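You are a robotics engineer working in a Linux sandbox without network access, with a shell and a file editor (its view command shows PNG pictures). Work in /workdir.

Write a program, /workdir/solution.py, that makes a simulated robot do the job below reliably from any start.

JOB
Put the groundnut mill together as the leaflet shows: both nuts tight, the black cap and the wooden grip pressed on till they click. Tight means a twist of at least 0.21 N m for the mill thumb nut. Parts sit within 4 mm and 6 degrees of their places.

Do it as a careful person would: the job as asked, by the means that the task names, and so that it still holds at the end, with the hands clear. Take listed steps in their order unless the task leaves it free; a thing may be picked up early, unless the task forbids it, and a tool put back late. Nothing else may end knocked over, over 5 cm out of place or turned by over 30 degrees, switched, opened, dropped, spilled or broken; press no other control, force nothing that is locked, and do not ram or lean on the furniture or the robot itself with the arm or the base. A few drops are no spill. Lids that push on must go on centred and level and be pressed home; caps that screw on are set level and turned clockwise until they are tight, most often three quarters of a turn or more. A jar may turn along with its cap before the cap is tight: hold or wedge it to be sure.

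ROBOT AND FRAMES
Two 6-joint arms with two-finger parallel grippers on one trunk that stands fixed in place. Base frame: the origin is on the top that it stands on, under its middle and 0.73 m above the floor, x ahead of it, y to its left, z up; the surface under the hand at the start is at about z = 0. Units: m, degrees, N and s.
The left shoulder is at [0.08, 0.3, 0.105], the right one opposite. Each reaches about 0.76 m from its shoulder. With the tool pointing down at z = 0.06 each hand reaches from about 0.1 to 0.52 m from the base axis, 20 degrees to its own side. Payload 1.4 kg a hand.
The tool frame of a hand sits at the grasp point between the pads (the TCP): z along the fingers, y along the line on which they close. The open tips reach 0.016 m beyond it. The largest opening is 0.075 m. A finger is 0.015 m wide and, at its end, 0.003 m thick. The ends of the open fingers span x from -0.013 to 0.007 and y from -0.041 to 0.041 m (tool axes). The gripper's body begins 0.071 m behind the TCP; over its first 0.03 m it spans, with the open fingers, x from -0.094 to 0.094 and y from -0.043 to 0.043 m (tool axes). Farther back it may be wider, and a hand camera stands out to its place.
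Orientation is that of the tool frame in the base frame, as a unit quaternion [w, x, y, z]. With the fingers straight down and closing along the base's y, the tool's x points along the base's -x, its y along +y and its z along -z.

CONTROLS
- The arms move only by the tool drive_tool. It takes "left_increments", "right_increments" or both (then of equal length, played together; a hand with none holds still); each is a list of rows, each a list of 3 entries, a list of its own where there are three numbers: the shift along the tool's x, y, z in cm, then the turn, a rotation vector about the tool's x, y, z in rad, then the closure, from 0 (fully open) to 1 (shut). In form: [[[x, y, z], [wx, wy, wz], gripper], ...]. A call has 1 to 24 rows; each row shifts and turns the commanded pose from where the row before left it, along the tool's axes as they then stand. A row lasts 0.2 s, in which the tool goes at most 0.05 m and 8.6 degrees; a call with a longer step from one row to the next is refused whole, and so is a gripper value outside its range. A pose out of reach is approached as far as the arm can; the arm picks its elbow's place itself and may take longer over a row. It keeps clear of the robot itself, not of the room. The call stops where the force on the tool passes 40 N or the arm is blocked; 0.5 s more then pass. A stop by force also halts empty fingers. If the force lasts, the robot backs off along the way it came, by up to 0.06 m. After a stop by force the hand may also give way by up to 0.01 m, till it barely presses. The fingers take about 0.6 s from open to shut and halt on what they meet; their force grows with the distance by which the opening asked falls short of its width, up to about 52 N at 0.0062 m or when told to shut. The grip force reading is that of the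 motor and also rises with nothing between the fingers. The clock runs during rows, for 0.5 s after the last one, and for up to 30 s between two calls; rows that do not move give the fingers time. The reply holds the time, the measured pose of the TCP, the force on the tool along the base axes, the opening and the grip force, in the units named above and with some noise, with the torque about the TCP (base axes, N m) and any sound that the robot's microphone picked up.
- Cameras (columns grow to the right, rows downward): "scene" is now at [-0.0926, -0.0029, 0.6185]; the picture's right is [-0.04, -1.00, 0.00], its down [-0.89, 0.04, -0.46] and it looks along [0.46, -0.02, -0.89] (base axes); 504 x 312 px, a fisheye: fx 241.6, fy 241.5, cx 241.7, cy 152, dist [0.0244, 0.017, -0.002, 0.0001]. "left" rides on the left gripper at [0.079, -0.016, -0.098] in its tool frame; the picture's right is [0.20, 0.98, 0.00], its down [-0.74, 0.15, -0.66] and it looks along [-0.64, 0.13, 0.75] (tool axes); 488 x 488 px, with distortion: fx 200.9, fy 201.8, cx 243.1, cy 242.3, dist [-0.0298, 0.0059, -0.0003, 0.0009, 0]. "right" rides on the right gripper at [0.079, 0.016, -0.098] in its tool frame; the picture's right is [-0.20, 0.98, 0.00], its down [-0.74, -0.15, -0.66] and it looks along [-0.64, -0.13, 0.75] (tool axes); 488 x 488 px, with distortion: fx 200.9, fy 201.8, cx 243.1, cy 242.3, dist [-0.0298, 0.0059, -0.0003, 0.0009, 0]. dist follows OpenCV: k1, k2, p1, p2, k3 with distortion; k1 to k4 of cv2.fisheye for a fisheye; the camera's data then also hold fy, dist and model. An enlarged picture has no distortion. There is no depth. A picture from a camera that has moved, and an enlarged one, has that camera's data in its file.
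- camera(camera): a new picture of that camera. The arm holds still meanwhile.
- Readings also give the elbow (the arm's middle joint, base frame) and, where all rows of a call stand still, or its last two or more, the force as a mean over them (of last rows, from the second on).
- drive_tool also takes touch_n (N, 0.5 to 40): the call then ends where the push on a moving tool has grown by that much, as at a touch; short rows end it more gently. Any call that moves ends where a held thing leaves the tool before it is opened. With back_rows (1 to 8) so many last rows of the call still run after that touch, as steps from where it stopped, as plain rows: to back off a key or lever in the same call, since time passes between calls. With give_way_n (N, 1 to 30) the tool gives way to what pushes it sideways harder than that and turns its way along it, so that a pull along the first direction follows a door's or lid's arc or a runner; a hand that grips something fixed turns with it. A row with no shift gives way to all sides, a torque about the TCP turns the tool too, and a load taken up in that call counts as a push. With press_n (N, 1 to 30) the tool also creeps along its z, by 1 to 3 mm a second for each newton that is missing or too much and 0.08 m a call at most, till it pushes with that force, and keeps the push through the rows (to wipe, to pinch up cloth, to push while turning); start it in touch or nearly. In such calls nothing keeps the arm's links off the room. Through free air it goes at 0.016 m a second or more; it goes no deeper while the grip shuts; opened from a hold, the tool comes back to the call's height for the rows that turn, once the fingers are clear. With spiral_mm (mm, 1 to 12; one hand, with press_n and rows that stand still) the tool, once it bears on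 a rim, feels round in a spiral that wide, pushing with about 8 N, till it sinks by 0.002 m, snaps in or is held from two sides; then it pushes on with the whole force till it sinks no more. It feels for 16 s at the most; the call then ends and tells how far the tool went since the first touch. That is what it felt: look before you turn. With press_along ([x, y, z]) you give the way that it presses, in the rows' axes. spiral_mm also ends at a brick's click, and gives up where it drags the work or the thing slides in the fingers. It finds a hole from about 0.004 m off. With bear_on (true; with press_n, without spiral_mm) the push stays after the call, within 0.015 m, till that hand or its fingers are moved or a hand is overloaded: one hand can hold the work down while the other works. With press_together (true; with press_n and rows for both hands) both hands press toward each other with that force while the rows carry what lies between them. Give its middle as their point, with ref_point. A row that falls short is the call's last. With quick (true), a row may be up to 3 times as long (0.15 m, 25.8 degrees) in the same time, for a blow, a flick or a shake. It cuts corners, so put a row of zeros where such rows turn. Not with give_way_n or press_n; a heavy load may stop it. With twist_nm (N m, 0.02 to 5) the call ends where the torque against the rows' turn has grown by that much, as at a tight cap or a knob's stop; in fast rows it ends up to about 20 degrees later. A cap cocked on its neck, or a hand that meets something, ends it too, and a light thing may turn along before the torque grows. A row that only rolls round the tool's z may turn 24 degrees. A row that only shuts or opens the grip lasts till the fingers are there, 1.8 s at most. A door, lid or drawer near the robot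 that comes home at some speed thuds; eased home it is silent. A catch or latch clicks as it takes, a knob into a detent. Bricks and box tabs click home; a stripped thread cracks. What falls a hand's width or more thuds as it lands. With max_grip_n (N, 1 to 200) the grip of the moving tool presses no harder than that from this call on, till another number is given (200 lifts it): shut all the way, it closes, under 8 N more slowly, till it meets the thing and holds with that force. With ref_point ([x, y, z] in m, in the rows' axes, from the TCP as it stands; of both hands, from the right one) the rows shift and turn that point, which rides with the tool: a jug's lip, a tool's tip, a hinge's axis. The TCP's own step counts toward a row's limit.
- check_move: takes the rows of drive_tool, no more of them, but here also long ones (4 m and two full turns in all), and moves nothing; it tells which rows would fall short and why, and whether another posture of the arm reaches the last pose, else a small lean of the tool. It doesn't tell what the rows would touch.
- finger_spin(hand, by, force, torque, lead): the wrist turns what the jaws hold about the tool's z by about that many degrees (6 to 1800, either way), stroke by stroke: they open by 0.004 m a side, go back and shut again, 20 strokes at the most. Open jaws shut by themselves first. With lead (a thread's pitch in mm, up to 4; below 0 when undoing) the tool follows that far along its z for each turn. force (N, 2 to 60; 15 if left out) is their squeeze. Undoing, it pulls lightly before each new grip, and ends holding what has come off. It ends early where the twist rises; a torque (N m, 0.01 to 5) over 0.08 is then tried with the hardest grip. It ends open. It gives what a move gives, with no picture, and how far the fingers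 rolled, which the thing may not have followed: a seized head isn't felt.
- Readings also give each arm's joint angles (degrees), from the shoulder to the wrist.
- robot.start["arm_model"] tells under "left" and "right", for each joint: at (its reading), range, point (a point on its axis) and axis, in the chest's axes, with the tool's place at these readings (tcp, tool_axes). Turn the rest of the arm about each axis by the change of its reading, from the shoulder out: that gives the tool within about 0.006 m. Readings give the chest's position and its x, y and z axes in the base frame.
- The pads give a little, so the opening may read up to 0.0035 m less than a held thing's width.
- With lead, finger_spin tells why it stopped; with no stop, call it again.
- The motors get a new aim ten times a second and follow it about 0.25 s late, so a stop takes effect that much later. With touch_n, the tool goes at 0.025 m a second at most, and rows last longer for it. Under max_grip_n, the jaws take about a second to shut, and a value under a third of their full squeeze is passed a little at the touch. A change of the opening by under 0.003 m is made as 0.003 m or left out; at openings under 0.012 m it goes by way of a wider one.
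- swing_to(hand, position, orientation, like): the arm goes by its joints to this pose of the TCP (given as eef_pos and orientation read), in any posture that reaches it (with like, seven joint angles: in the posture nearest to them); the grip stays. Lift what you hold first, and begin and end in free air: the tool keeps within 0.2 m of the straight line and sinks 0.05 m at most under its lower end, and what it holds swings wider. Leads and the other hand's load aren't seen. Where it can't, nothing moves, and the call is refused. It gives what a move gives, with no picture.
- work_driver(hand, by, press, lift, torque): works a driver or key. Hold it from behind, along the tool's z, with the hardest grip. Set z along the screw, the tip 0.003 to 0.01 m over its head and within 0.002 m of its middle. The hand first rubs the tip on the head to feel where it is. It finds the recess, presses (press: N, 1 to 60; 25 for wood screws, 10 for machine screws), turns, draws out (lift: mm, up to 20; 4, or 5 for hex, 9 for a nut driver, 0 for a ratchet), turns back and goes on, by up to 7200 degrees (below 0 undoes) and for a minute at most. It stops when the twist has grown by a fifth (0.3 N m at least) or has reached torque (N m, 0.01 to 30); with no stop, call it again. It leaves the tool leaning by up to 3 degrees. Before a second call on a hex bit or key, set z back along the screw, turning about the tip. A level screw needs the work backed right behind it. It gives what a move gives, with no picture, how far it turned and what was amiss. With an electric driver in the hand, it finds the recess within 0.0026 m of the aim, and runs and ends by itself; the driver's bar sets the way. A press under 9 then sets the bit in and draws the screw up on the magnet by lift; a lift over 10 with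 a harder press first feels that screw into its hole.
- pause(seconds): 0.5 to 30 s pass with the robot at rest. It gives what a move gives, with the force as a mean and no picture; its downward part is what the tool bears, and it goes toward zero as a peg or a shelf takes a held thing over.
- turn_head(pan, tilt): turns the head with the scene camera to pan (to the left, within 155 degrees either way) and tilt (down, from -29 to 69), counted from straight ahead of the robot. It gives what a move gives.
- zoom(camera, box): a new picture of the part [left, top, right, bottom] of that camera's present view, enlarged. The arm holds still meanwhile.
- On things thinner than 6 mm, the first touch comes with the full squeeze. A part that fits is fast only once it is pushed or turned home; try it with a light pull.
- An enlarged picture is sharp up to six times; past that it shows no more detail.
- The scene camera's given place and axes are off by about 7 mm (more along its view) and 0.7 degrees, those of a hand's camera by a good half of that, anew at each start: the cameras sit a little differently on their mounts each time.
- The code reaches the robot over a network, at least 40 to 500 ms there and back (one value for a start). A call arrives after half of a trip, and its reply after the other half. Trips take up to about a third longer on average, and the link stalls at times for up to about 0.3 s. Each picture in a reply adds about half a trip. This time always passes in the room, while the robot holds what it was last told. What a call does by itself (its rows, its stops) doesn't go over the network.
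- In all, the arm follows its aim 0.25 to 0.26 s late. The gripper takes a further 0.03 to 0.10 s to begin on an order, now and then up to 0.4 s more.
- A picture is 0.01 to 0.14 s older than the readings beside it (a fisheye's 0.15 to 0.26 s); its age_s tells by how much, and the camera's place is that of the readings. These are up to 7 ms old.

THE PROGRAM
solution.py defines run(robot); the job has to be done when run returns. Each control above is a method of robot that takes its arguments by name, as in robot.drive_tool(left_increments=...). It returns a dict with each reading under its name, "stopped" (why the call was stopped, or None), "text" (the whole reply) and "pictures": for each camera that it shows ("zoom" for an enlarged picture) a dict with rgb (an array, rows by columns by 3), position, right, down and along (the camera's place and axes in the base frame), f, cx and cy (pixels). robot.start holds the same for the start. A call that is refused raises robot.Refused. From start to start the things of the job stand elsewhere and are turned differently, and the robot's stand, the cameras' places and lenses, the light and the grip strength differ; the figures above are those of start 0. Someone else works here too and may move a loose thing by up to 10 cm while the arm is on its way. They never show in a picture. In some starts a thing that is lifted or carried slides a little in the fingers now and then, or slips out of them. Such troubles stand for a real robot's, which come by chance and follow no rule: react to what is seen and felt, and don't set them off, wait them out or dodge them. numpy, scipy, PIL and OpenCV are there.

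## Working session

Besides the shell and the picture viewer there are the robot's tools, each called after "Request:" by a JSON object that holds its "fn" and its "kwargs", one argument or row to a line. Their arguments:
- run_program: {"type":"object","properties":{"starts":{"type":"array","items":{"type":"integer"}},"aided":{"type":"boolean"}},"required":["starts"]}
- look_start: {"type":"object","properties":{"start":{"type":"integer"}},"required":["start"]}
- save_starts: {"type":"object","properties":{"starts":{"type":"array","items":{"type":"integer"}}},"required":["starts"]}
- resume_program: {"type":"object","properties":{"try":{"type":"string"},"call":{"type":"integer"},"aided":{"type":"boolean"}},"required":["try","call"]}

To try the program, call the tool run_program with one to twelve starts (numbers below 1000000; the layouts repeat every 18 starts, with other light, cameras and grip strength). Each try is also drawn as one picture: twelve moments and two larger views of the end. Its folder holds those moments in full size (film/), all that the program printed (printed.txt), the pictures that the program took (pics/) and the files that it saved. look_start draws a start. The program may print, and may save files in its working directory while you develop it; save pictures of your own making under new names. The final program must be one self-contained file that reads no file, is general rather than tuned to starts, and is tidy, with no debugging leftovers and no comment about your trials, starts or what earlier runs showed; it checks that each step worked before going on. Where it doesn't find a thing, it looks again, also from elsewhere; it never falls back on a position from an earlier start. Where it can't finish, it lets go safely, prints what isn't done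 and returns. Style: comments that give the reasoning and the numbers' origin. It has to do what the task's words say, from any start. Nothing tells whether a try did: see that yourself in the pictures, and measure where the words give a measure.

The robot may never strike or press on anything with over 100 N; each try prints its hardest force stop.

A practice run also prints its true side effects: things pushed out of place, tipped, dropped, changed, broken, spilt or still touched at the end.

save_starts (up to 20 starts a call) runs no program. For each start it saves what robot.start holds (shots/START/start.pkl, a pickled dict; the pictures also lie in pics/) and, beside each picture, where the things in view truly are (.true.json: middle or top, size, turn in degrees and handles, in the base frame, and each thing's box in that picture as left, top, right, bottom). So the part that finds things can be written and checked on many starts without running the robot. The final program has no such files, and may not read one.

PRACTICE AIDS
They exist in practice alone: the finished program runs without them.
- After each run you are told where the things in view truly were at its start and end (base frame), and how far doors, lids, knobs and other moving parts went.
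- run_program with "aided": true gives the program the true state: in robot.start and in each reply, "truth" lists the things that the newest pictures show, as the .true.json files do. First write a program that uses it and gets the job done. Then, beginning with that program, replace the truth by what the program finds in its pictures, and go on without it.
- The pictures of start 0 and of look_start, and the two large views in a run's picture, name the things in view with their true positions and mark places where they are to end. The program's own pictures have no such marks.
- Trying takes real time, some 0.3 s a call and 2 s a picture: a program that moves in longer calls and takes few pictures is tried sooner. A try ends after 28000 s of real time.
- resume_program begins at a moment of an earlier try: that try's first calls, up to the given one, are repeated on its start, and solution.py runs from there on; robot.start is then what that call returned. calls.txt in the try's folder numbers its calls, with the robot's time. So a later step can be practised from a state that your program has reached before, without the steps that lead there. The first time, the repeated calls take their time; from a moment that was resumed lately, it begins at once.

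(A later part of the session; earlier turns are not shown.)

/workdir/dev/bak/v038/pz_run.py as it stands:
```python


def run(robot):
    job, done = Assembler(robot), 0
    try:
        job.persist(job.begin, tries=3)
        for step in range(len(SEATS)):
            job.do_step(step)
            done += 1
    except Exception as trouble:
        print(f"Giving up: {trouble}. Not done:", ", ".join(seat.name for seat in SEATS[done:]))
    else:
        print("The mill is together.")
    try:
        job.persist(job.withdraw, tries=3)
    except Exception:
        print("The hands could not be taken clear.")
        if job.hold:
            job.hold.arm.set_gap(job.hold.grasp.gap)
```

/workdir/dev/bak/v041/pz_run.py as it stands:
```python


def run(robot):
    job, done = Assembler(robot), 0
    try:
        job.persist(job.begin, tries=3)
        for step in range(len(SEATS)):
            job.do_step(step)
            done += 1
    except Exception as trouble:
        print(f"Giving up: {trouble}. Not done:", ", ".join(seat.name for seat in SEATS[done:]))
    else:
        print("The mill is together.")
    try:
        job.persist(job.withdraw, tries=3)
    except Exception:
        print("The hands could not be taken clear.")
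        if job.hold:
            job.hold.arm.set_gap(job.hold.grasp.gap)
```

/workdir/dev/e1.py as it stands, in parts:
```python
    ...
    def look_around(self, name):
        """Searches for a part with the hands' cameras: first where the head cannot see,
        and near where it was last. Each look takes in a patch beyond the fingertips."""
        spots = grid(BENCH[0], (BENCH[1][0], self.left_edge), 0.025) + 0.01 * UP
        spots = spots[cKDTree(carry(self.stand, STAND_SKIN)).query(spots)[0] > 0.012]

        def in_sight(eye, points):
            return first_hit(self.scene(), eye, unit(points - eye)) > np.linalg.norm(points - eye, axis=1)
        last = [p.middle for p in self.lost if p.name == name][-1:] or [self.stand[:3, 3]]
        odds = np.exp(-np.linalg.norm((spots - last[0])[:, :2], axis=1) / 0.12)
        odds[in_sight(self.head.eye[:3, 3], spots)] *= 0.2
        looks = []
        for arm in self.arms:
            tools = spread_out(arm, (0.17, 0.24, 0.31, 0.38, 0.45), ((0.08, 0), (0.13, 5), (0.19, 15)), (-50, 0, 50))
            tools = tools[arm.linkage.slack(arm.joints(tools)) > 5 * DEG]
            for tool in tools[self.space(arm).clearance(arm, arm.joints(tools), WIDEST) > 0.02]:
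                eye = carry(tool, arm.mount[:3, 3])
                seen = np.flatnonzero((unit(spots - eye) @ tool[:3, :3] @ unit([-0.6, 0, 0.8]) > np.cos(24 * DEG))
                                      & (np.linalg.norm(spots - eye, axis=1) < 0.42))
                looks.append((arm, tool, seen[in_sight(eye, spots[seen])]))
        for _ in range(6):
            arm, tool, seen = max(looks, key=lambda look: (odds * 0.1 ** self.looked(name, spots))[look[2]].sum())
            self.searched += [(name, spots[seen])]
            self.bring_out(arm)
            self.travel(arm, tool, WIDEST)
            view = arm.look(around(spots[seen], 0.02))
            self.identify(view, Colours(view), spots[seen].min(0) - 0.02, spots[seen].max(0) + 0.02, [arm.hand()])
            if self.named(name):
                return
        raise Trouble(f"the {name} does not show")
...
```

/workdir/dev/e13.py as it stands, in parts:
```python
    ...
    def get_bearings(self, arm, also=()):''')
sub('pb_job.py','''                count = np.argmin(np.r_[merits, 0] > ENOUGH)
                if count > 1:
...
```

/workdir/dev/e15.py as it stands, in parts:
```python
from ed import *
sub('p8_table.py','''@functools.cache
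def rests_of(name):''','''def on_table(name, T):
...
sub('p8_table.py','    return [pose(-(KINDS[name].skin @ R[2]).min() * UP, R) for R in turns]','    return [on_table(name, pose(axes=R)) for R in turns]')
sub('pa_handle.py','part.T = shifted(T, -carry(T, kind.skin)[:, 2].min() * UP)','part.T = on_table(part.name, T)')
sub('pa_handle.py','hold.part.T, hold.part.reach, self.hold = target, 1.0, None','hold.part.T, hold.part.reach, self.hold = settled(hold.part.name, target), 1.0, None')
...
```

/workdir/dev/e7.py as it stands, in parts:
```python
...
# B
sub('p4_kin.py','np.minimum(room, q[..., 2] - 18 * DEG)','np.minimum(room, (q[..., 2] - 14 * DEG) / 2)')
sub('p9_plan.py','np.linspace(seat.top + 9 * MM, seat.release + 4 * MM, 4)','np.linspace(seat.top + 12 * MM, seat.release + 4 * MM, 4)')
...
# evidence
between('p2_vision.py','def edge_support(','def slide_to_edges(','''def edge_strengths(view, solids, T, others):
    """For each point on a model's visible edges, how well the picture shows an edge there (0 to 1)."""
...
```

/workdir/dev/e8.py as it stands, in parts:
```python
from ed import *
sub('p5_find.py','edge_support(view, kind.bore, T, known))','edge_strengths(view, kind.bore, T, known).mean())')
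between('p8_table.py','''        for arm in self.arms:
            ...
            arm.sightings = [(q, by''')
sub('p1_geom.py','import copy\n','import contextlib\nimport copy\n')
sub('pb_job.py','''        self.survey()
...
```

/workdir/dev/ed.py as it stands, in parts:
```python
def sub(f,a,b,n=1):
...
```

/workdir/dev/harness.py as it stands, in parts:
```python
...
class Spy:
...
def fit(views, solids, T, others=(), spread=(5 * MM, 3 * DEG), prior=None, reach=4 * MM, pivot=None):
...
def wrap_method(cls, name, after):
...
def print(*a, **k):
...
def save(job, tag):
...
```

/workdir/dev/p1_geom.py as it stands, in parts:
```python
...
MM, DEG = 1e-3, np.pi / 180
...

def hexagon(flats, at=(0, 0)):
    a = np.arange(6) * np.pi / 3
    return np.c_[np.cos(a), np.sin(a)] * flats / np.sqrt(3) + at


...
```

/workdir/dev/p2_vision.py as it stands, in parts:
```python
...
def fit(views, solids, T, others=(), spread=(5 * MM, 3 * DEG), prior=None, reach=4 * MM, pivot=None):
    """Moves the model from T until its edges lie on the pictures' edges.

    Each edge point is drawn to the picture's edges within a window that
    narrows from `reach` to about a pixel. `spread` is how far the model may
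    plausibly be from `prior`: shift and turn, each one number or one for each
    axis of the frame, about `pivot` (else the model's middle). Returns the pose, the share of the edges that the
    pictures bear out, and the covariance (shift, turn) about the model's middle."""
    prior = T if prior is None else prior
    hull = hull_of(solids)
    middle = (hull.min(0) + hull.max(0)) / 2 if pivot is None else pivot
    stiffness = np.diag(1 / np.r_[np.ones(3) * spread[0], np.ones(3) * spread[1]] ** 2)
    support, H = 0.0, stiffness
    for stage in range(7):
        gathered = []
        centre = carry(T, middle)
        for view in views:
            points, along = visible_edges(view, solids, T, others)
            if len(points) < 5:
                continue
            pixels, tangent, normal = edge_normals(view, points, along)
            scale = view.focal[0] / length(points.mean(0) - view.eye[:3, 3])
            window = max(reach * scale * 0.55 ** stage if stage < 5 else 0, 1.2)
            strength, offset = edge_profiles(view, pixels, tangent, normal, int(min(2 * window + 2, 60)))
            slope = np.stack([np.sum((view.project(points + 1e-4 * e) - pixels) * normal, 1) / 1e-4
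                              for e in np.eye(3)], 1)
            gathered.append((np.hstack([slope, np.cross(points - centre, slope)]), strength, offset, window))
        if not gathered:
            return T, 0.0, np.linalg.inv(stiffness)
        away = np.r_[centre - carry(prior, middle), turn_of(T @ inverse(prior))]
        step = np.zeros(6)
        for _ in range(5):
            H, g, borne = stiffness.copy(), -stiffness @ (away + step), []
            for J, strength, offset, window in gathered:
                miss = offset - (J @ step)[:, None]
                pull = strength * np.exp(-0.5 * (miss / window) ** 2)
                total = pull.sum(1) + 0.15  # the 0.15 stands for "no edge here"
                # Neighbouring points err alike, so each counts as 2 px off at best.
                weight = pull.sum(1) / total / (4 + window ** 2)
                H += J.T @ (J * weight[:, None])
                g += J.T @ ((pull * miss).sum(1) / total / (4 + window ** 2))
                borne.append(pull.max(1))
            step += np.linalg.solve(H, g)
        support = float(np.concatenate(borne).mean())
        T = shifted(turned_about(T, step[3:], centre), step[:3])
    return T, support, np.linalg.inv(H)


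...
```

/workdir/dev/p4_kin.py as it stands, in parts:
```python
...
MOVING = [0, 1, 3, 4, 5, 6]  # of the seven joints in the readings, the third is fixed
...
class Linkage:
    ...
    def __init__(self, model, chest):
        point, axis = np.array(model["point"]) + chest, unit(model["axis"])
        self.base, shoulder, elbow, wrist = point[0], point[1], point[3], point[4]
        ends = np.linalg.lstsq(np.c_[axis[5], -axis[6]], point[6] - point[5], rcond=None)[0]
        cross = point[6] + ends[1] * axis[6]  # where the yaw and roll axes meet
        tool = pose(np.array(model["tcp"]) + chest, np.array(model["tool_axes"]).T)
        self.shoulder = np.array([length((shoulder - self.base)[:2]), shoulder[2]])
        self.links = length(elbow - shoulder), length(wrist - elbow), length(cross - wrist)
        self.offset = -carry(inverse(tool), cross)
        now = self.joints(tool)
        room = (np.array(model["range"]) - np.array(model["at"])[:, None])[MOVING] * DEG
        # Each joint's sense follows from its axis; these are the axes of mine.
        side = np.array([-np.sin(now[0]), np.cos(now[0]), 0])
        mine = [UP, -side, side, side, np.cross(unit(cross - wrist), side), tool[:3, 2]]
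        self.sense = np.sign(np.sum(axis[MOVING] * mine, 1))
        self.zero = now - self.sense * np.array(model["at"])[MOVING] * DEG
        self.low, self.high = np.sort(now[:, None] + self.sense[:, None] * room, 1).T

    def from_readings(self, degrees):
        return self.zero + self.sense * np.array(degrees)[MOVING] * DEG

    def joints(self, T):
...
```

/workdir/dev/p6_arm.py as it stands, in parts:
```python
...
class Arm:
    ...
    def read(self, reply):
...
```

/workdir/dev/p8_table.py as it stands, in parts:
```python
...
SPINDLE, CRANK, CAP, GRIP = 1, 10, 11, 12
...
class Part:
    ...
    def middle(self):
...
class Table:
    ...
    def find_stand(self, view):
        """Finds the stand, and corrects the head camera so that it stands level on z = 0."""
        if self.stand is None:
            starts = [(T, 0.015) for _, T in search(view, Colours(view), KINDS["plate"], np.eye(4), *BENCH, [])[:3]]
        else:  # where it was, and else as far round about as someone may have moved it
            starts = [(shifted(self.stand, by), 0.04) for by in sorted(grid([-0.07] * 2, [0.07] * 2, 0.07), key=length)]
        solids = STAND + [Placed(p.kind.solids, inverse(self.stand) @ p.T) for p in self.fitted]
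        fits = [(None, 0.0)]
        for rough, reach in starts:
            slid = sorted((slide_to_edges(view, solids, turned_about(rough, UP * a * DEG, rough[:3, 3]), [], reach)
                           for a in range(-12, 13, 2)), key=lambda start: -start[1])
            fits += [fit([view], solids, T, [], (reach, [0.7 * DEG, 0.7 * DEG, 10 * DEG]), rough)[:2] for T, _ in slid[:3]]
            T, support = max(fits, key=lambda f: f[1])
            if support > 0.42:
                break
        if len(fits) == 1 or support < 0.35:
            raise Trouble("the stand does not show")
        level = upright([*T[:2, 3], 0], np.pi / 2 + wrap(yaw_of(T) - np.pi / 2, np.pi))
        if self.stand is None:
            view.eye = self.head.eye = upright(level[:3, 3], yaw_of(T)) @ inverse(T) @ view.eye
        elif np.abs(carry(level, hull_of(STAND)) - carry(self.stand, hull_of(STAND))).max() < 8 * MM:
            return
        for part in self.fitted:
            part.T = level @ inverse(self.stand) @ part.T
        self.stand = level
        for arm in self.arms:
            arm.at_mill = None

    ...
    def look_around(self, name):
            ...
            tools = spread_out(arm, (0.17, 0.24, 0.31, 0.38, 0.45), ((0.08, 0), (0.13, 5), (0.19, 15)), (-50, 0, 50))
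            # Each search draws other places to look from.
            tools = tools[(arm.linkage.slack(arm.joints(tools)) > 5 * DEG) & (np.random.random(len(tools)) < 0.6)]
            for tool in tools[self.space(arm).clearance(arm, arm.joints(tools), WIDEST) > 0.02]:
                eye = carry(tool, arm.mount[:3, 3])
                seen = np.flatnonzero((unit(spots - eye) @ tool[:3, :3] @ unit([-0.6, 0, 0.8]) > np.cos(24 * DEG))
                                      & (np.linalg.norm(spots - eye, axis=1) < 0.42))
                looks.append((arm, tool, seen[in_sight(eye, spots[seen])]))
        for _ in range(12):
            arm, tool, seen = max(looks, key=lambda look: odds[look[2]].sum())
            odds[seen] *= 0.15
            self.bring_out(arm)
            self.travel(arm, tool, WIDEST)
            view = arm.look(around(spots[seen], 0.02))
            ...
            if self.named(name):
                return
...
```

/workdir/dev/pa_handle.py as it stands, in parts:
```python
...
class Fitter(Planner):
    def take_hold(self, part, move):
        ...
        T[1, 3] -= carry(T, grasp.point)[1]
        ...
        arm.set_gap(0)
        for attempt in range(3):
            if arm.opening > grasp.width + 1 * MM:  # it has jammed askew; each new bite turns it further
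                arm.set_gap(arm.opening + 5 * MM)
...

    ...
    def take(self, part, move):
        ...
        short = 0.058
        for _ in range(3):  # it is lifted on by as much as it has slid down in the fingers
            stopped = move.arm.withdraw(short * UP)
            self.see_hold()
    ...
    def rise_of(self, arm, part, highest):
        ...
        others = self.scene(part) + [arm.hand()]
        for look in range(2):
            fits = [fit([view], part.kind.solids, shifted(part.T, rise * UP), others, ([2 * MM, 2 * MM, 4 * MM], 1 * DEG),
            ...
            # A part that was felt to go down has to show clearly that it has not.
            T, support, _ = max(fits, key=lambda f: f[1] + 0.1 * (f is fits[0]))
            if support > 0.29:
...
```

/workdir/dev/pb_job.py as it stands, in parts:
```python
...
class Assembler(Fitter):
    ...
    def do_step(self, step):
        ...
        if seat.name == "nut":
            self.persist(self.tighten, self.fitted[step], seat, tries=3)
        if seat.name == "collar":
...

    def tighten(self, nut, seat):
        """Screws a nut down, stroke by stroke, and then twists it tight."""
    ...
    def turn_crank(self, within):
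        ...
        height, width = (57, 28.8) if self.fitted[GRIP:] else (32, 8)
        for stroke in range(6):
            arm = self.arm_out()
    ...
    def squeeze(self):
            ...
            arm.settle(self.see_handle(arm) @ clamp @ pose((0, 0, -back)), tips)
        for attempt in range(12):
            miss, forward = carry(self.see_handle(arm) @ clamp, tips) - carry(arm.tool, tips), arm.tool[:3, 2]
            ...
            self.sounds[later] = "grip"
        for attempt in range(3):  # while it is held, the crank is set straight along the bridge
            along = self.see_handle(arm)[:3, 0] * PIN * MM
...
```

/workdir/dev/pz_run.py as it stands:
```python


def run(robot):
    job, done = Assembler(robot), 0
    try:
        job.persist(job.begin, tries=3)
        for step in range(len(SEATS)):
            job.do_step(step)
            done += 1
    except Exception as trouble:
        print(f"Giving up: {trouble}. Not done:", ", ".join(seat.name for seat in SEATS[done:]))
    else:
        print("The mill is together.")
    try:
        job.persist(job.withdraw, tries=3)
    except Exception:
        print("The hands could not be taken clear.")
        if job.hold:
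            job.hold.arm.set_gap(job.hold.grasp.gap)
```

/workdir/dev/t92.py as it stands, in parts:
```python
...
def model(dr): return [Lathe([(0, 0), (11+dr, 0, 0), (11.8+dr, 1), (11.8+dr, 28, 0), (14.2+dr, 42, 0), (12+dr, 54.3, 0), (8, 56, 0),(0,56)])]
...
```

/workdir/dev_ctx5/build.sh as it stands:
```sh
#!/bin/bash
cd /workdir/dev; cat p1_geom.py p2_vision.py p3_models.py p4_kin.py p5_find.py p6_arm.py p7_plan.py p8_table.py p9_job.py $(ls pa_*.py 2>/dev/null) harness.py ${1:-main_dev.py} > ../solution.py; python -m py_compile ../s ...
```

```bash
cd /workdir/dev; sed -n 1,216p p7_plan.py
```

```text
# ----------------------------------------------------------------------------
# Free space, grasps and routes.
# ----------------------------------------------------------------------------
def hand_balls():
    """Balls (x, y, z, radius in tool axes) that cover a shut hand and its camera, and the
    way each goes as the hand opens. A finger is a wedge that widens away from the camera."""
    balls = []
    for z, xs, radius, out in ((13.5, (-2, 3.5), 2.5, 1.3), (7.5, (-9, -3, 3), 3.2, 2.2), (0, (-15, -6, 3.5), 4.5, 3),
                               (-11, (-24, -11, 2), 6.5, 4.5), (-24, (-35, -18, -1), 9, 7.5),
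                               (-40, (-54, -29, -3), 12, 10.5), (-59, (-82, -56, -30, -4), 14, 12.5)):
        balls += [(x, side * out, z, radius) for x in xs for side in (-1, 1)]
    sides = [np.sign(ball[1]) for ball in balls]
    balls += [(x, y, -84, 16) for x in (-82, -57, -32, -7) for y in (-28, 0, 28)]
    balls += [(-68, 0, -105, 30), (-40, 0, -125, 33), (-44, 0, -162, 36), (12, 0, -119, 12), (42, 0, -116, 16),
              (84, -16, -111, 22), (84, 16, -111, 22)]
    return np.array(balls) * MM, np.pad(sides, (0, len(balls) - len(sides))) / 2


HAND, OPENS = hand_balls()


def hand_centres(T, gap):
    """Where the hand's balls are, for rows of tool poses."""
    return (HAND[:, :3] @ T[:, :3, :3].transpose(0, 2, 1) + T[:, None, :3, 3]
            + OPENS[:, None] * (T[:, :3, 1] * np.reshape(gap, (-1, 1)))[:, None])


def arm_balls(linkage, q):
    """Centres of balls of radius LINK that cover the arm from shoulder to wrist."""
    shoulder, elbow, wrist, cross = np.moveaxis(linkage.skeleton(q), -2, 0)
    flat = unit((cross - linkage.base) * [1, 1, 0])
    motor = cross + 0.045 * np.cross(unit(cross - wrist), np.cross(UP, flat))
    return np.stack([shoulder + s * (elbow - shoulder) for s in (0.2, 0.4, 0.6, 0.8)]
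                    + [elbow + s * (wrist - elbow) for s in (0, 0.2, 0.4, 0.6, 0.8, 1)] + [cross, motor], -2)


LINK = 0.042


def robot_rods(linkage, q):
    """Rods (end, end, radius) round the trunk, both arms' feet and one arm at rest. The robot
    keeps a hand, reckoned as fully open and where it is read to be, out of them. Their sizes
    are fitted to where check_move stops a hand; the metal itself is some 12 mm slimmer."""
    shoulder, elbow, wrist, cross = linkage.skeleton(q)
    x, y = linkage.base[:2]
    rods = [((0, 0, 0), (0, 0, 0.04), 55), ((-0.01, 0, 0), (-0.01, 0, 0.65), 35), (shoulder, shoulder, 52),
            (shoulder, elbow, 42), (elbow, wrist, 42), (cross, linkage.tool(q)[:3, 3], 110)]
    rods += [((x, side - 0.07, 0.039), (x, side + 0.07, 0.039), 44) for side in (y, -y)]
    return [(np.array(a), np.array(b), radius * MM) for a, b, radius in rods]


def from_line(points, a, b):
    """The distances from points to the stretch from a to b."""
    along, off = unit(b - a), points - a
    return np.linalg.norm(off - np.clip(off @ along, 0, length(b - a))[..., None] * along, axis=-1)


class Space:
    """What is in the way: the table, points on the things on it, the wall on its left and the robot."""

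    def __init__(self, points, wall, rods, daring):
        self.tree, self.wall, self.rods, self.daring = cKDTree(points), wall, rods, daring

    def from_robot(self, centres, radii):
        """The least distance from each row of balls to the robot's rods, as a column."""
        middles, least = centres.mean(1), np.full(len(centres), 0.08)
        size = np.max(np.linalg.norm(centres[0] - middles[0], axis=1) + radii) + 0.02
        for a, b, radius in self.rods:
            near = from_line(middles, a, b) < size + radius + least
            least[near] = np.minimum(least[near], (from_line(centres[near], a, b) - radii).min(1) - radius)
        return least[:, None]

    def room(self, centres, radii):
        gap = self.tree.query(centres, distance_upper_bound=float(np.max(radii)) + 0.04)[0]
        return np.minimum(np.minimum(gap, self.wall - centres[..., 1]) - radii, 0.04)

    def clearance(self, arm, q, gap, load=None):
        """The least distance from arm, hand and load (points in tool axes) to anything,
        for each row of joints. The fingertips may come five times as near to the table."""
        T = arm.tools(q)
        links = arm_balls(arm.linkage, q + arm.offsets) + arm.drift
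        centres, small = hand_centres(T, gap), HAND[:, 3] < 0.01
        least = [self.room(centres[:, small], HAND[small, 3]), self.room(centres[:, ~small], HAND[~small, 3]),
                 self.room(links, LINK), (centres[..., 2] - HAND[:, 3]) * np.where(HAND[:, 2] > -0.02, 5, 1)]
        # The readings' error shifts with the posture, so room from the robot's guard counts half.
        least += [self.from_robot(hand_centres(arm.linkage.tool(q), WIDEST), HAND[:, 3]) / 2 + 2 * MM,
                  self.from_robot(centres, HAND[:, 3] - 0.012), self.from_robot(links[:, 4:], LINK)]
        # The hand against its own upper arm and base; check_move stops the camera 90 and 118 mm from them.
        own = np.concatenate([links[:, :4], np.tile(arm.linkage.base + arm.drift + UP * [[-0.03], [0.02]], (len(q), 1, 1))], 1)
        apart = np.linalg.norm(centres[:, [0, 1, -10, -8, -2, -1], None] - own[:, None], axis=3)
        least += [apart[:, :4].min(2) - LINK - 0.035, apart[:, 4:, :4].min(2) - 0.083, apart[:, 4:, 4:].min(2) - 0.11]
        if load is not None:
            points = load @ T[:, :3, :3].transpose(0, 2, 1) + T[:, None, :3, 3]
            least += [self.room(points, 0.002), points[..., 2], self.from_robot(points, -0.01),
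                      np.linalg.norm(points[:, :, None] - own[:, None], axis=3).min(2) - LINK - 0.01]
        return np.min([each.min(1) for each in least], 0)

    def merit(self, arm, tools, gaps):
        """How good tool poses are, from 0 (only just possible) to 1 (ample room and reach).
        There is one gap of the fingers for all, or one for each entry of the first axis."""
        q = arm.joints(tools.reshape(-1, 4, 4))
        gaps = np.repeat(gaps, len(q) // np.size(gaps))
        merit = np.minimum((arm.linkage.slack(q) - 3 * DEG) / (10 * DEG), 1)
        able = merit > -self.daring
        if able.any():
            merit[able] = np.minimum(merit[able], (self.clearance(arm, q[able], gaps[able]) - 3 * MM) / (9 * MM))
        return merit.reshape(tools.shape[:-2]) + self.daring

    def route(self, arm, goal, gap, load=None):
        """Joint angles that lead from where the arm is to `goal` through free air, over a
        net of way points. In a tight spot the margin shrinks and the net grows denser."""
        ends = np.array([arm.q, goal])
        if self.clearance(arm, ends[1:], gap, load)[0] < 0:
            raise Trouble(f"there is no room for the {arm.side} arm where it is to go")
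        raised = arm.joints(lifted(arm.tools(ends), [0.025, 0.05, 0.09, 0.15])).reshape(-1, 6)
        back = arm.joints([T @ pose((0, 0, -d)) for T in arm.tools(ends) for d in (0.04, 0.08)])
        net = arm.joints(spread_out(arm, (0.2, 0.29, 0.38, 0.47), ((0.1, 15), (0.18, 25), (0.27, 42), (0.36, 70))))
        scatter = np.random.default_rng(0).normal(0, np.array([6, 6, 8, 12, 15, 20]) * DEG, (80, 1, 6))
        for margin, more in ((0.022, 0), (0.012, 0), (0.012, 80), (0.005, 80)):
            nodes = np.vstack([raised, back, net, (ends + scatter[:more]).reshape(-1, 6)])
            nodes = nodes[arm.linkage.slack(nodes) > 3 * DEG]
            nodes = np.vstack([ends, nodes[self.clearance(arm, nodes, gap, load) > min(margin, 0.008)]])
            chain = self.shortest_way(arm, nodes, gap, load, margin)
            if chain:
                return nodes[chain]
        raise Trouble(f"there is no free way for the {arm.side} arm")

    def shortest_way(self, arm, nodes, gap, load, margin):
        """The nodes that lead from the first to the second, or None. Legs are checked only as needed."""
        places, tight = arm.tools(nodes)[:, :3, 3], self.clearance(arm, nodes[:2], gap, load)
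        far = np.linalg.norm(places[:, None] - places, axis=2) + 0.1 * np.linalg.norm(nodes[:, None] - nodes, axis=2)
        cost, checked = far + 0.03, set()
        for _ in range(500):
            total, before = dijkstra(cost, indices=0, return_predecessors=True)
            if not np.isfinite(total[1]):
                break
            chain = [1]
            while chain[0]:
                chain.insert(0, before[chain[0]])
            legs = [leg for leg in zip(chain, chain[1:]) if leg not in checked]
            if not legs:
                return chain
            for i, j in legs:
                checked.add((i, j))
                q = np.linspace(nodes[i], nodes[j], int(far[i, j] / 0.012) + 2)
                # Close to a tight start or goal the margin may be as small as it is there.
                away = np.linalg.norm(arm.tools(q)[:, None, :3, 3] - places[:2], axis=2)
                needed = np.minimum(np.min(tight - 0.002 + 0.15 * away, 1), margin)
                if np.any(self.clearance(arm, q, gap, load) < needed):
                    cost[i, j] = cost[j, i] = np.inf
        return None


def spread_out(arm, radii, levels, turns=(0,)):
    """Tool poses all over an arm's share of the table. Levels are (height, tilt);
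    `turns` head the hand aside from straight out."""
    azimuths = -np.sign(arm.linkage.base[1]) * np.arange(-30, 91, 15) * DEG
    return np.array([pose([*(arm.linkage.base[:2] + r * np.array([np.cos(a), np.sin(a)])), z],
                          hand_axes(a + aside * DEG, tilt * DEG))
                     for a in azimuths for r in radii for z, tilt in levels for aside in turns])


class Grasp:
    """A way to hold a part: the tool's pose in the part's frame and the width
    between the pads (given in mm and degrees). `slant` leans the whole hand about its
    heading, for a sloping wall. `cost`, and a tilt other than the `best`, count against it."""

    def __init__(self, point, heading, tilt, width, floor=0.0, depth=None, slant=0.0, spare=18, cost=0.0, best=25):
        lean = turn(slant * DEG * np.array([np.cos(heading * DEG), np.sin(heading * DEG), 0]))
        axes = lean @ hand_axes(heading * DEG, tilt * DEG)
        if depth is None:
            # The pads take the point as deep between them as leaves the tips 3 mm over the floor.
            free = point[2] - floor - 3 - 6 * abs(axes[2, 0])
            depth = np.clip(16 - free / max(-axes[2, 2], 0.1), 3, 13)
        self.tool = self.start = pose((np.array(point) - axes @ [1, 0, depth]) * MM, axes)
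        self.point, self.width, self.up = np.array(point) * MM, width * MM, lean @ UP
        self.gap = min(self.width + spare * MM, WIDEST)
        self.cost = cost + abs(abs(tilt) - best) / 200

    def as_held(self, T):
        """This grasp with the part at T in the hand."""
        grasp = copy.copy(self)
        grasp.tool = grasp.start = inverse(T)
        return grasp

    def askew(self, degrees=(0, 0, 0), aside=0):
        """This grasp begun turned (about the part's axes) or some millimetres aside, for where
        the hand cannot get at the part squarely. The closing pads bring the part into line."""
        grasp = copy.copy(self)
        grasp.start = turned_about(self.tool, np.array(degrees) * DEG, self.point) @ pose((0, aside * MM, 0))
        grasp.gap = min(self.gap + 0.2 * MM * length(degrees), WIDEST)
        grasp.cost += length(degrees) / 100 + abs(aside) / 25
        return grasp


def grasps_for(part):
    """The ways to hold a part. One that has toppled may also be taken from its side or from below."""
    name, tilts = part.name, (-15, 0, 12, 22, 28, 34, 39, 43)
    steep = [50, 58, 66, 78, 90, 102, 114, 126, 133, 140, 160, -70, -90, -110, -126, -133, -140, -160] * bool(part.toppled)
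    if name in ("lower burr", "upper burr"):
        return ([Grasp((0, 0, 9), 0, t, 56).askew(aside=aside) for t in tilts for aside in (0, -5, 5)]
                + [Grasp((0, 0, 8), 0, t, 56, depth=10) for t in steep])
    if name == "bowl":
        return [Grasp((0, 0, 18), 0, t, 37.8, floor=5.3) for t in tilts]
    if name == "spindle":
        return [Grasp((0, 0, z), 0, t, 10, depth=13.5 + part.toppled, cost=(z - 125) / 150)
                for z in (125, 145) for t in (22, 28, 34, 39, 45, 55, *steep[1:])]
    if name == "hopper":
        # Across the wall, clear of the ears. The pads settle midway between the cone's slope and the upright rim.
        return [Grasp((48.5 * np.cos(a * DEG), 48.5 * np.sin(a * DEG), 40), a + 90 * s, t, 9, depth=5,
                      slant=17 * s, spare=24)
                for a in range(30, 151, 12) for s in (-1, 1) for t in (*tilts, *steep[:3])]
    if name == "bridge":
        # Across the middle ring the fingers can turn 24 degrees before they meet the bar.
```

```bash
cd /workdir/dev; cat build.sh; cat p[1-9]_*.py p[a-b]_*.py pz_run.py > /tmp/final.py; python - <<'E'
import ast,re,collections
src=open('/tmp/final.py').read(); t=ast.parse(src)
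words=collections.Counter(re.findall(r'[A-Za-z_]\w*',re.sub(r'""".*?"""|#.*','',src,flags=0)))
names=set()
for n in ast.walk(t):
    if isinstance(n,(ast.FunctionDef,ast.ClassDef)): names.add(n.name)
    if isinstance(n,ast.Attribute) and isinstance(n.ctx,ast.Store): names.add(n.attr)
    if isinstance(n,ast.Name) and isinstance(n.ctx,ast.Store): names.add(n.id)
    if isinstance(n,ast.arg): names.add(n.arg)
print([n for n in names if words[n]<2])
# locals that are stored but never loaded
for f in ast.walk(t):
    if isinstance(f,ast.FunctionDef):
        st={n.id for n in ast.walk(f) if isinstance(n,ast.Name) and isinstance(n.ctx,ast.Store)}|{a.arg for a in f.args.args}
        ld={n.id for n in ast.walk(f) if isinstance(n,ast.Name) and isinstance(n.ctx,ast.Load)}
        if st-ld-{'_','self'}: print(f.name,st-ld-{'_','self'})
st={n.attr for n in ast.walk(t) if isinstance(n,ast.Attribute) and isinstance(n.ctx,ast.Store)}
ld={n.attr for n in ast.walk(t) if isinstance(n,ast.Attribute) and isinstance(n.ctx,ast.Load)}
print(st-ld)
print(collections.Counter(len(l)//5*5 for l in src.split('\n') if len(l)>115))
E
grep -n "fit(" /tmp/final.py | cut -c1-150
```

```text
#!/bin/bash
cd /workdir/dev; cat p[1-9]_*.py p[a-b]_*.py harness.py ${1:-main_dev.py} > ../solution.py; python -m py_compile ../solution.py
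['from_readings']
take_hold {'attempt'}
rise_of {'look'}
tighten {'seat'}
turn_crank {'stroke'}
secure {'attempt'}
squeeze {'attempt'}
set()
Counter({115: 24, 120: 18, 125: 5})
363:def fit(views, solids, T, others=(), spread=(5 * MM, 3 * DEG), prior=None, reach=4 * MM, pivot=None):
451:    return max((fit([view], solids, start, others, spread, T, 3 * MM, pivot)[:2]
758:    T, support, _ = max((fit([view], kind.solids, T, known, spread, reach=reach * MM) for reach in (1.5, 4)),
1443:            fits += [fit([view], solids, T, [], (reach, [0.7 * DEG, 0.7 * DEG, 10 * DEG]), rough)[:2] for T, _ in slid[:3]]
1499:                support = fit([view], part.kind.solids, part.T, self.scene() + list(hidden), (2 * MM, 1 * DEG))[1]
2025:        spindle.T = max((fit(views, spindle.kind.solids[:2], start, others, spread, upright_at, 3 * MM, mouth)
2042:        seen, support, _ = fit(views, kind.solids, T, others, spread, hold.gripped, 2.5 * MM, pivot)
2052:                other, match, _ = fit(views, kind.solids, start, others, spread, T, 3 * MM, pivot)
2114:            return (fit(views, [stud], self.stand, others, (np.array([1.5, 1.5, 0.7]) * MM, 1e-3))[0] - self.stand)[:3, 3]
2117:            T = max((fit(views, crank.kind.solids, turned_about(crank.T, a * DEG * UP, crank.T[:3, 3]),
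2211:            fits = [fit([view], part.kind.solids, shifted(part.T, rise * UP), others, ([2 * MM, 2 * MM, 4 * MM], 1 * DEG),
2461:        fits = [fit([view], spindle.kind.solids[1:], upright(spindle.T[:3, 3], yaw), others,
```

```bash
cd /workdir/dev; mkdir -p bak/v045; cp p[1-9]_*.py p[a-b]_*.py pz_run.py harness.py main_*.py bak/v045/; cat > /tmp/e.py <<'E'
from ed import *
s=open('p1_geom.py').read()
open('p1_geom.py','w').write('''"""Puts the groundnut mill together in the leaflet's order.

The head's camera finds the stand and the parts by fitting their shapes to its
pictures. For each part the planner picks an arm and a grasp that serve both
where it lies and at its seat, if need be by way of a free spot on the table.
The arms' readings are off by more than the parts' play, so every approach is
steered by the hand's camera, and every step is checked by a picture, the
fingers' opening, the twist or a click before the next begins.
"""
'''+s)
sub('p2_vision.py','''    axis of the frame, about `pivot` (else the model's middle). Returns the pose, the share of the edges that the
    pictures bear out, and the covariance (shift, turn) about the model's middle."""''','''    axis of the frame, about `pivot` (else the model's middle). Returns the pose
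    and its support: the share of the edges that the pictures bear out."""''')
sub('p2_vision.py','''    support, H = 0.0, stiffness
''','')
sub('p2_vision.py','return T, 0.0, np.linalg.inv(stiffness)','return T, 0.0')
sub('p2_vision.py','return T, support, np.linalg.inv(H)','return T, support')
sub('p2_vision.py','3 * MM, pivot)[:2]','3 * MM, pivot)')
sub('p5_find.py','''    T, support, _ = max((fit([view], kind.solids, T, known, spread, reach=reach * MM) for reach in (1.5, 4)),
                        key=lambda f: f[1])''','''    T, support = max((fit([view], kind.solids, T, known, spread, reach=reach * MM) for reach in (1.5, 4)),
                     key=lambda f: f[1])''')
sub('p8_table.py','rough)[:2] for T','rough) for T')
sub('pa_handle.py','seen, support, _ = fit','seen, support = fit')
sub('pa_handle.py','other, match, _ = fit','other, match = fit')
sub('pa_handle.py','T, support, _ = max(fits','T, support = max(fits')
sub('p4_kin.py','''        self.sense = np.sign(np.sum(axis[MOVING] * mine, 1))
        self.zero = now - self.sense * np.array(model["at"])[MOVING] * DEG
        self.low, self.high = np.sort(now[:, None] + self.sense[:, None] * room, 1).T

    def from_readings(self, degrees):
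        return self.zero + self.sense * np.array(degrees)[MOVING] * DEG
''','''        sense = np.sign(np.sum(axis[MOVING] * mine, 1))
        self.low, self.high = np.sort(now[:, None] + sense[:, None] * room, 1).T
''')
sub('p1_geom.py','''def hexagon(flats, at=(0, 0)):
    a = np.arange(6) * np.pi / 3
    return np.c_[np.cos(a), np.sin(a)] * flats / np.sqrt(3) + at''','''def hexagon(flats):
    a = np.arange(6) * np.pi / 3
    return np.c_[np.cos(a), np.sin(a)] * flats / np.sqrt(3)''')
sub('pb_job.py','def tighten(self, nut, seat):','def tighten(self, nut):')
sub('pb_job.py','self.fitted[step], seat, tries=3','self.fitted[step], tries=3')
sub('pa_handle.py','''        for attempt in range(3):
            if arm.opening > grasp''','''        for _ in range(3):
            if arm.opening > grasp''')
sub('pa_handle.py','for look in range(2)','for _ in range(2)')
sub('pb_job.py','for stroke in range(6)','for _ in range(6)')
sub('pb_job.py','''        for attempt in range(3):
            if step == GRIP''','''        for _ in range(3):
            if step == GRIP''')
sub('pb_job.py','for attempt in range(12)','for _ in range(12)')
sub('pb_job.py','''        for attempt in range(3):
            if "snap" not in''','''        for _ in range(3):
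            if "snap" not in''')
sub('pb_job.py','for attempt in range(3):  # while','for _ in range(3):  # while')
E
PYTHONPATH=. python /tmp/e.py; cat > main_dev.py <<'E'
wrap_method(Assembler, 'do_step', lambda s, o, step: save(s, step + 1))
_run = run
def run(robot):
    _run(Spy(robot))
E
cat > build.sh <<'E'
#!/bin/bash
cd /workdir/dev
if [ "$1" = final ]; then cat p[1-9]_*.py p[a-b]_*.py pz_run.py > ../solution.py
else cat p[1-9]_*.py p[a-b]_*.py pz_run.py harness.py ${1:-main_dev.py} > ../solution.py; fi
python -m py_compile ../solution.py
E
./build.sh; grep -n "from_readings\|\.zero\|\.sense" ../solution.py off.py plan17.py chain.py; cat off.py; sed -n 1,60p plan17.py
```

```text
../solution.py:401:        step = np.zeros(6)
../solution.py:423:        return np.zeros(1)
../solution.py:561:    R = np.zeros(np.shape(angles) + (3, 3))
../solution.py:626:        T = np.zeros(q.shape[:-1] + (4, 4))
../solution.py:686:    mask = np.zeros((view.height, view.width), np.uint8)
../solution.py:799:        self.offsets, self.bias, self.drift, self.sightings = np.zeros(6), np.eye(4), np.zeros(3), []
../solution.py:802:        self.lean = np.zeros(6)  # how much of its play each joint has taken up, -1 to 1
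../solution.py:883:        offset = least_squares(lambda by: (view.project(tips + by * MM) - seen).ravel(), np.zeros(3)).x
../solution.py:909:                self.aim, self.lean = self.q.copy(), np.zeros(6)
../solution.py:1374:        self.loose, self.fitted, self.clutter = [], [], np.zeros((0, 3))
../solution.py:1757:        ways = np.zeros(tools.shape[:2] + (4, 3))
../solution.py:1776:        twists, astray = np.zeros(1), np.zeros(len(spun))
../solution.py:2122:                         self.scene(crank) + others, (2 * MM, np.array([1, 1, 0.6]) * DEG), crank.T, pivot=np.zeros(3))
../solution.py:2216:                        reach=3 * MM, pivot=np.zeros(3)) for rise in np.arange(0, highest + 0.006, 0.006)]
../solution.py:2497:                                     (2 * MM, np.array([1, 1, 3]) * DEG), 6 * MM, np.zeros(3))
../solution.py:2790:            a.offsets = np.zeros(6); a.sightings = []; a.bias, a.drift = a.at_mill; a.at_mill = None
import pickle,sys,os
os.environ['OMP_NUM_THREADS']='1'
os.chdir('/tmp')
src=open('/workdir/solution.py').read()
exec(src[:src.index('def run(robot)')])
sys.path.insert(0,'/workdir/dev'); from mont import mont
def log(*a): pass
fit=_fit; locate=_locate
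# offline: survey + plan every layout with teleporting arms
exec(open('/workdir/dev/off.py').read())
import json, glob, time, multiprocessing as mp
cv2.setNumThreads(1)
ALL=[0,1,2,3,4,6,7,8,9,10,11,12,13,14,15,16,17]
class Fake:
    def __init__(s,n): s.start=pickle.load(open(f'/workdir/shots/{n}/start.pkl','rb'))
def make(n):
    L=pickle.load(open(glob.glob(f'/workdir/runs/00[89]_start{n}/log.pkl')[0],'rb'))
    J=Assembler(Fake(n))
    J.head=View(L['wide']); J.head_view=lambda p=None: View(stitched(L['tiles']),J.head.eye)
    for a in J.arms: a.q=PARK.copy()
    J.survey()
    if os.environ.get('SEED'):
        rng=np.random.default_rng([n,int(os.environ['SEED'])])
        tr=json.load(open(f'/workdir/shots/{n}/pics/000_scene.true.json'))['things']
        ds=[np.array(t['centre'][:2])-p.middle[:2] for t in tr for p in J.loose if NAMES.get(p.name)==t['name'] and p.name!='nut']
        by=pose(np.r_[np.median(ds,0)+rng.normal(0,0.003,2),0])
        J.stand,J.head.eye,J.clutter=by@J.stand,by@J.head.eye,carry(by,J.clutter); J.left_edge+=by[1,3]; J.fixtures=cKDTree(J.clutter)
        for p in J.loose: p.T=by@p.T
        for a in J.arms: a.offsets=rng.normal(0,[.3,.3,.3,2,2,3])*DEG; a.drift=rng.normal(0,0.003,3)
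    return J
f = lambda T: 'h%.0f t%.0f' % (np.arctan2(-T[0, 1], T[1, 1]) / DEG, np.arccos(-T[2, 2]) / DEG)
def go(J,arm,goal,gap):
    if is_tucked(arm): arm.q=PARK.copy()
    goal=arm.joints(goal) if np.ndim(goal)==2 else goal
    nodes=J.space(arm).route(arm,goal,gap,J.load_points(arm)); arm.q=goal; return len(nodes)
def do(J,part,m,out):
    t=time.time(); arm=m.arm; other=J.arms[arm is J.arms[0]]; legs=[]
    try:
        if not is_parked(other): legs.append(go(J,other,PARK,WIDEST))
        if at_foot(other,part): other.q=tucking(other)[-1]; legs.append(' TUCK')
        part.T=m.source; way=approach(part.name,m.grasp,part.T)
        legs.append(go(J,arm,shifted(part.T@m.grasp.start,1.3*way),m.grasp.gap))
        J.hold=Hold(arm,part,m.grasp,inverse(m.grasp.tool)); arm.q=arm.joints(shifted(part.T@m.grasp.start,0.058*UP))
        if m.seat:
            legs.append(go(J,arm,J.hold.tool_for(m.at(m.seat.top+15*MM,m.twist)),m.grasp.width))
        else:
            legs.append(go(J,arm,J.hold.tool_for(shifted(m.target,0.035*UP)),m.grasp.width))
    except Trouble as e: legs.append('!! '+str(e))
    if m.seat:
        part.T=m.at(m.seat.height); J.loose.remove(part); J.fitted.append(part); arm.q=arm.joints(m.at(m.seat.top+12*MM,m.twist)@m.grasp.tool)
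    else:
        part.T=settled(part.name,m.target); part.reach=1.0; part.staged+=1; arm.q=arm.joints(shifted(m.target@m.grasp.tool,approach(part.name,m.grasp,m.target)))
    J.hold=None
    if m.merit<0.35 or not m.seat or part.name in('grip','crank') or any(isinstance(l,str) for l in legs): out.append(f"{part.name[:7]}:{arm.side[0]}{'' if m.seat else '>'}{' '+f(m.target@m.grasp.tool) if m.seat and part.name in('grip',) else ''}{' skew%.0f'%(length(turn_of(inverse(m.grasp.start)@m.grasp.tool))/DEG) if np.abs(m.grasp.start-m.grasp.tool).max()>1e-6 else ''} {m.merit:.2f}"+''.join(l for l in legs if isinstance(l,str))+(' (%.0fs)'%(time.time()-t) if time.time()-t>5 else ''))
def job(n):
    out=[]; t0=time.process_time()
    try:
        J=make(n); out.append('missing %s'%[k for k in KINDS if k!='plate' and J.missing(k)>0])
        for step in range(13):
            J.daring=0.0; tries=0
            if step==2 and J.missing('grip'): J.loose.append(Part('grip',pickle.load(open('/workdir/runs/029_start0/state_12.pkl','rb'))['loose'][-1][1])); print(J.loose[-1].middle)
            for part,m in iter(J.early_move,None): out.append('EARLY'); do(J,part,m,out)
            while len(J.fitted)==step:
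                part=J.named(SEATS[step].name)[0]
                try: m=J.choose_move(part,step)
                except Trouble:
                    out.append('DARING'); tries+=1
                    if tries>2: raise
```

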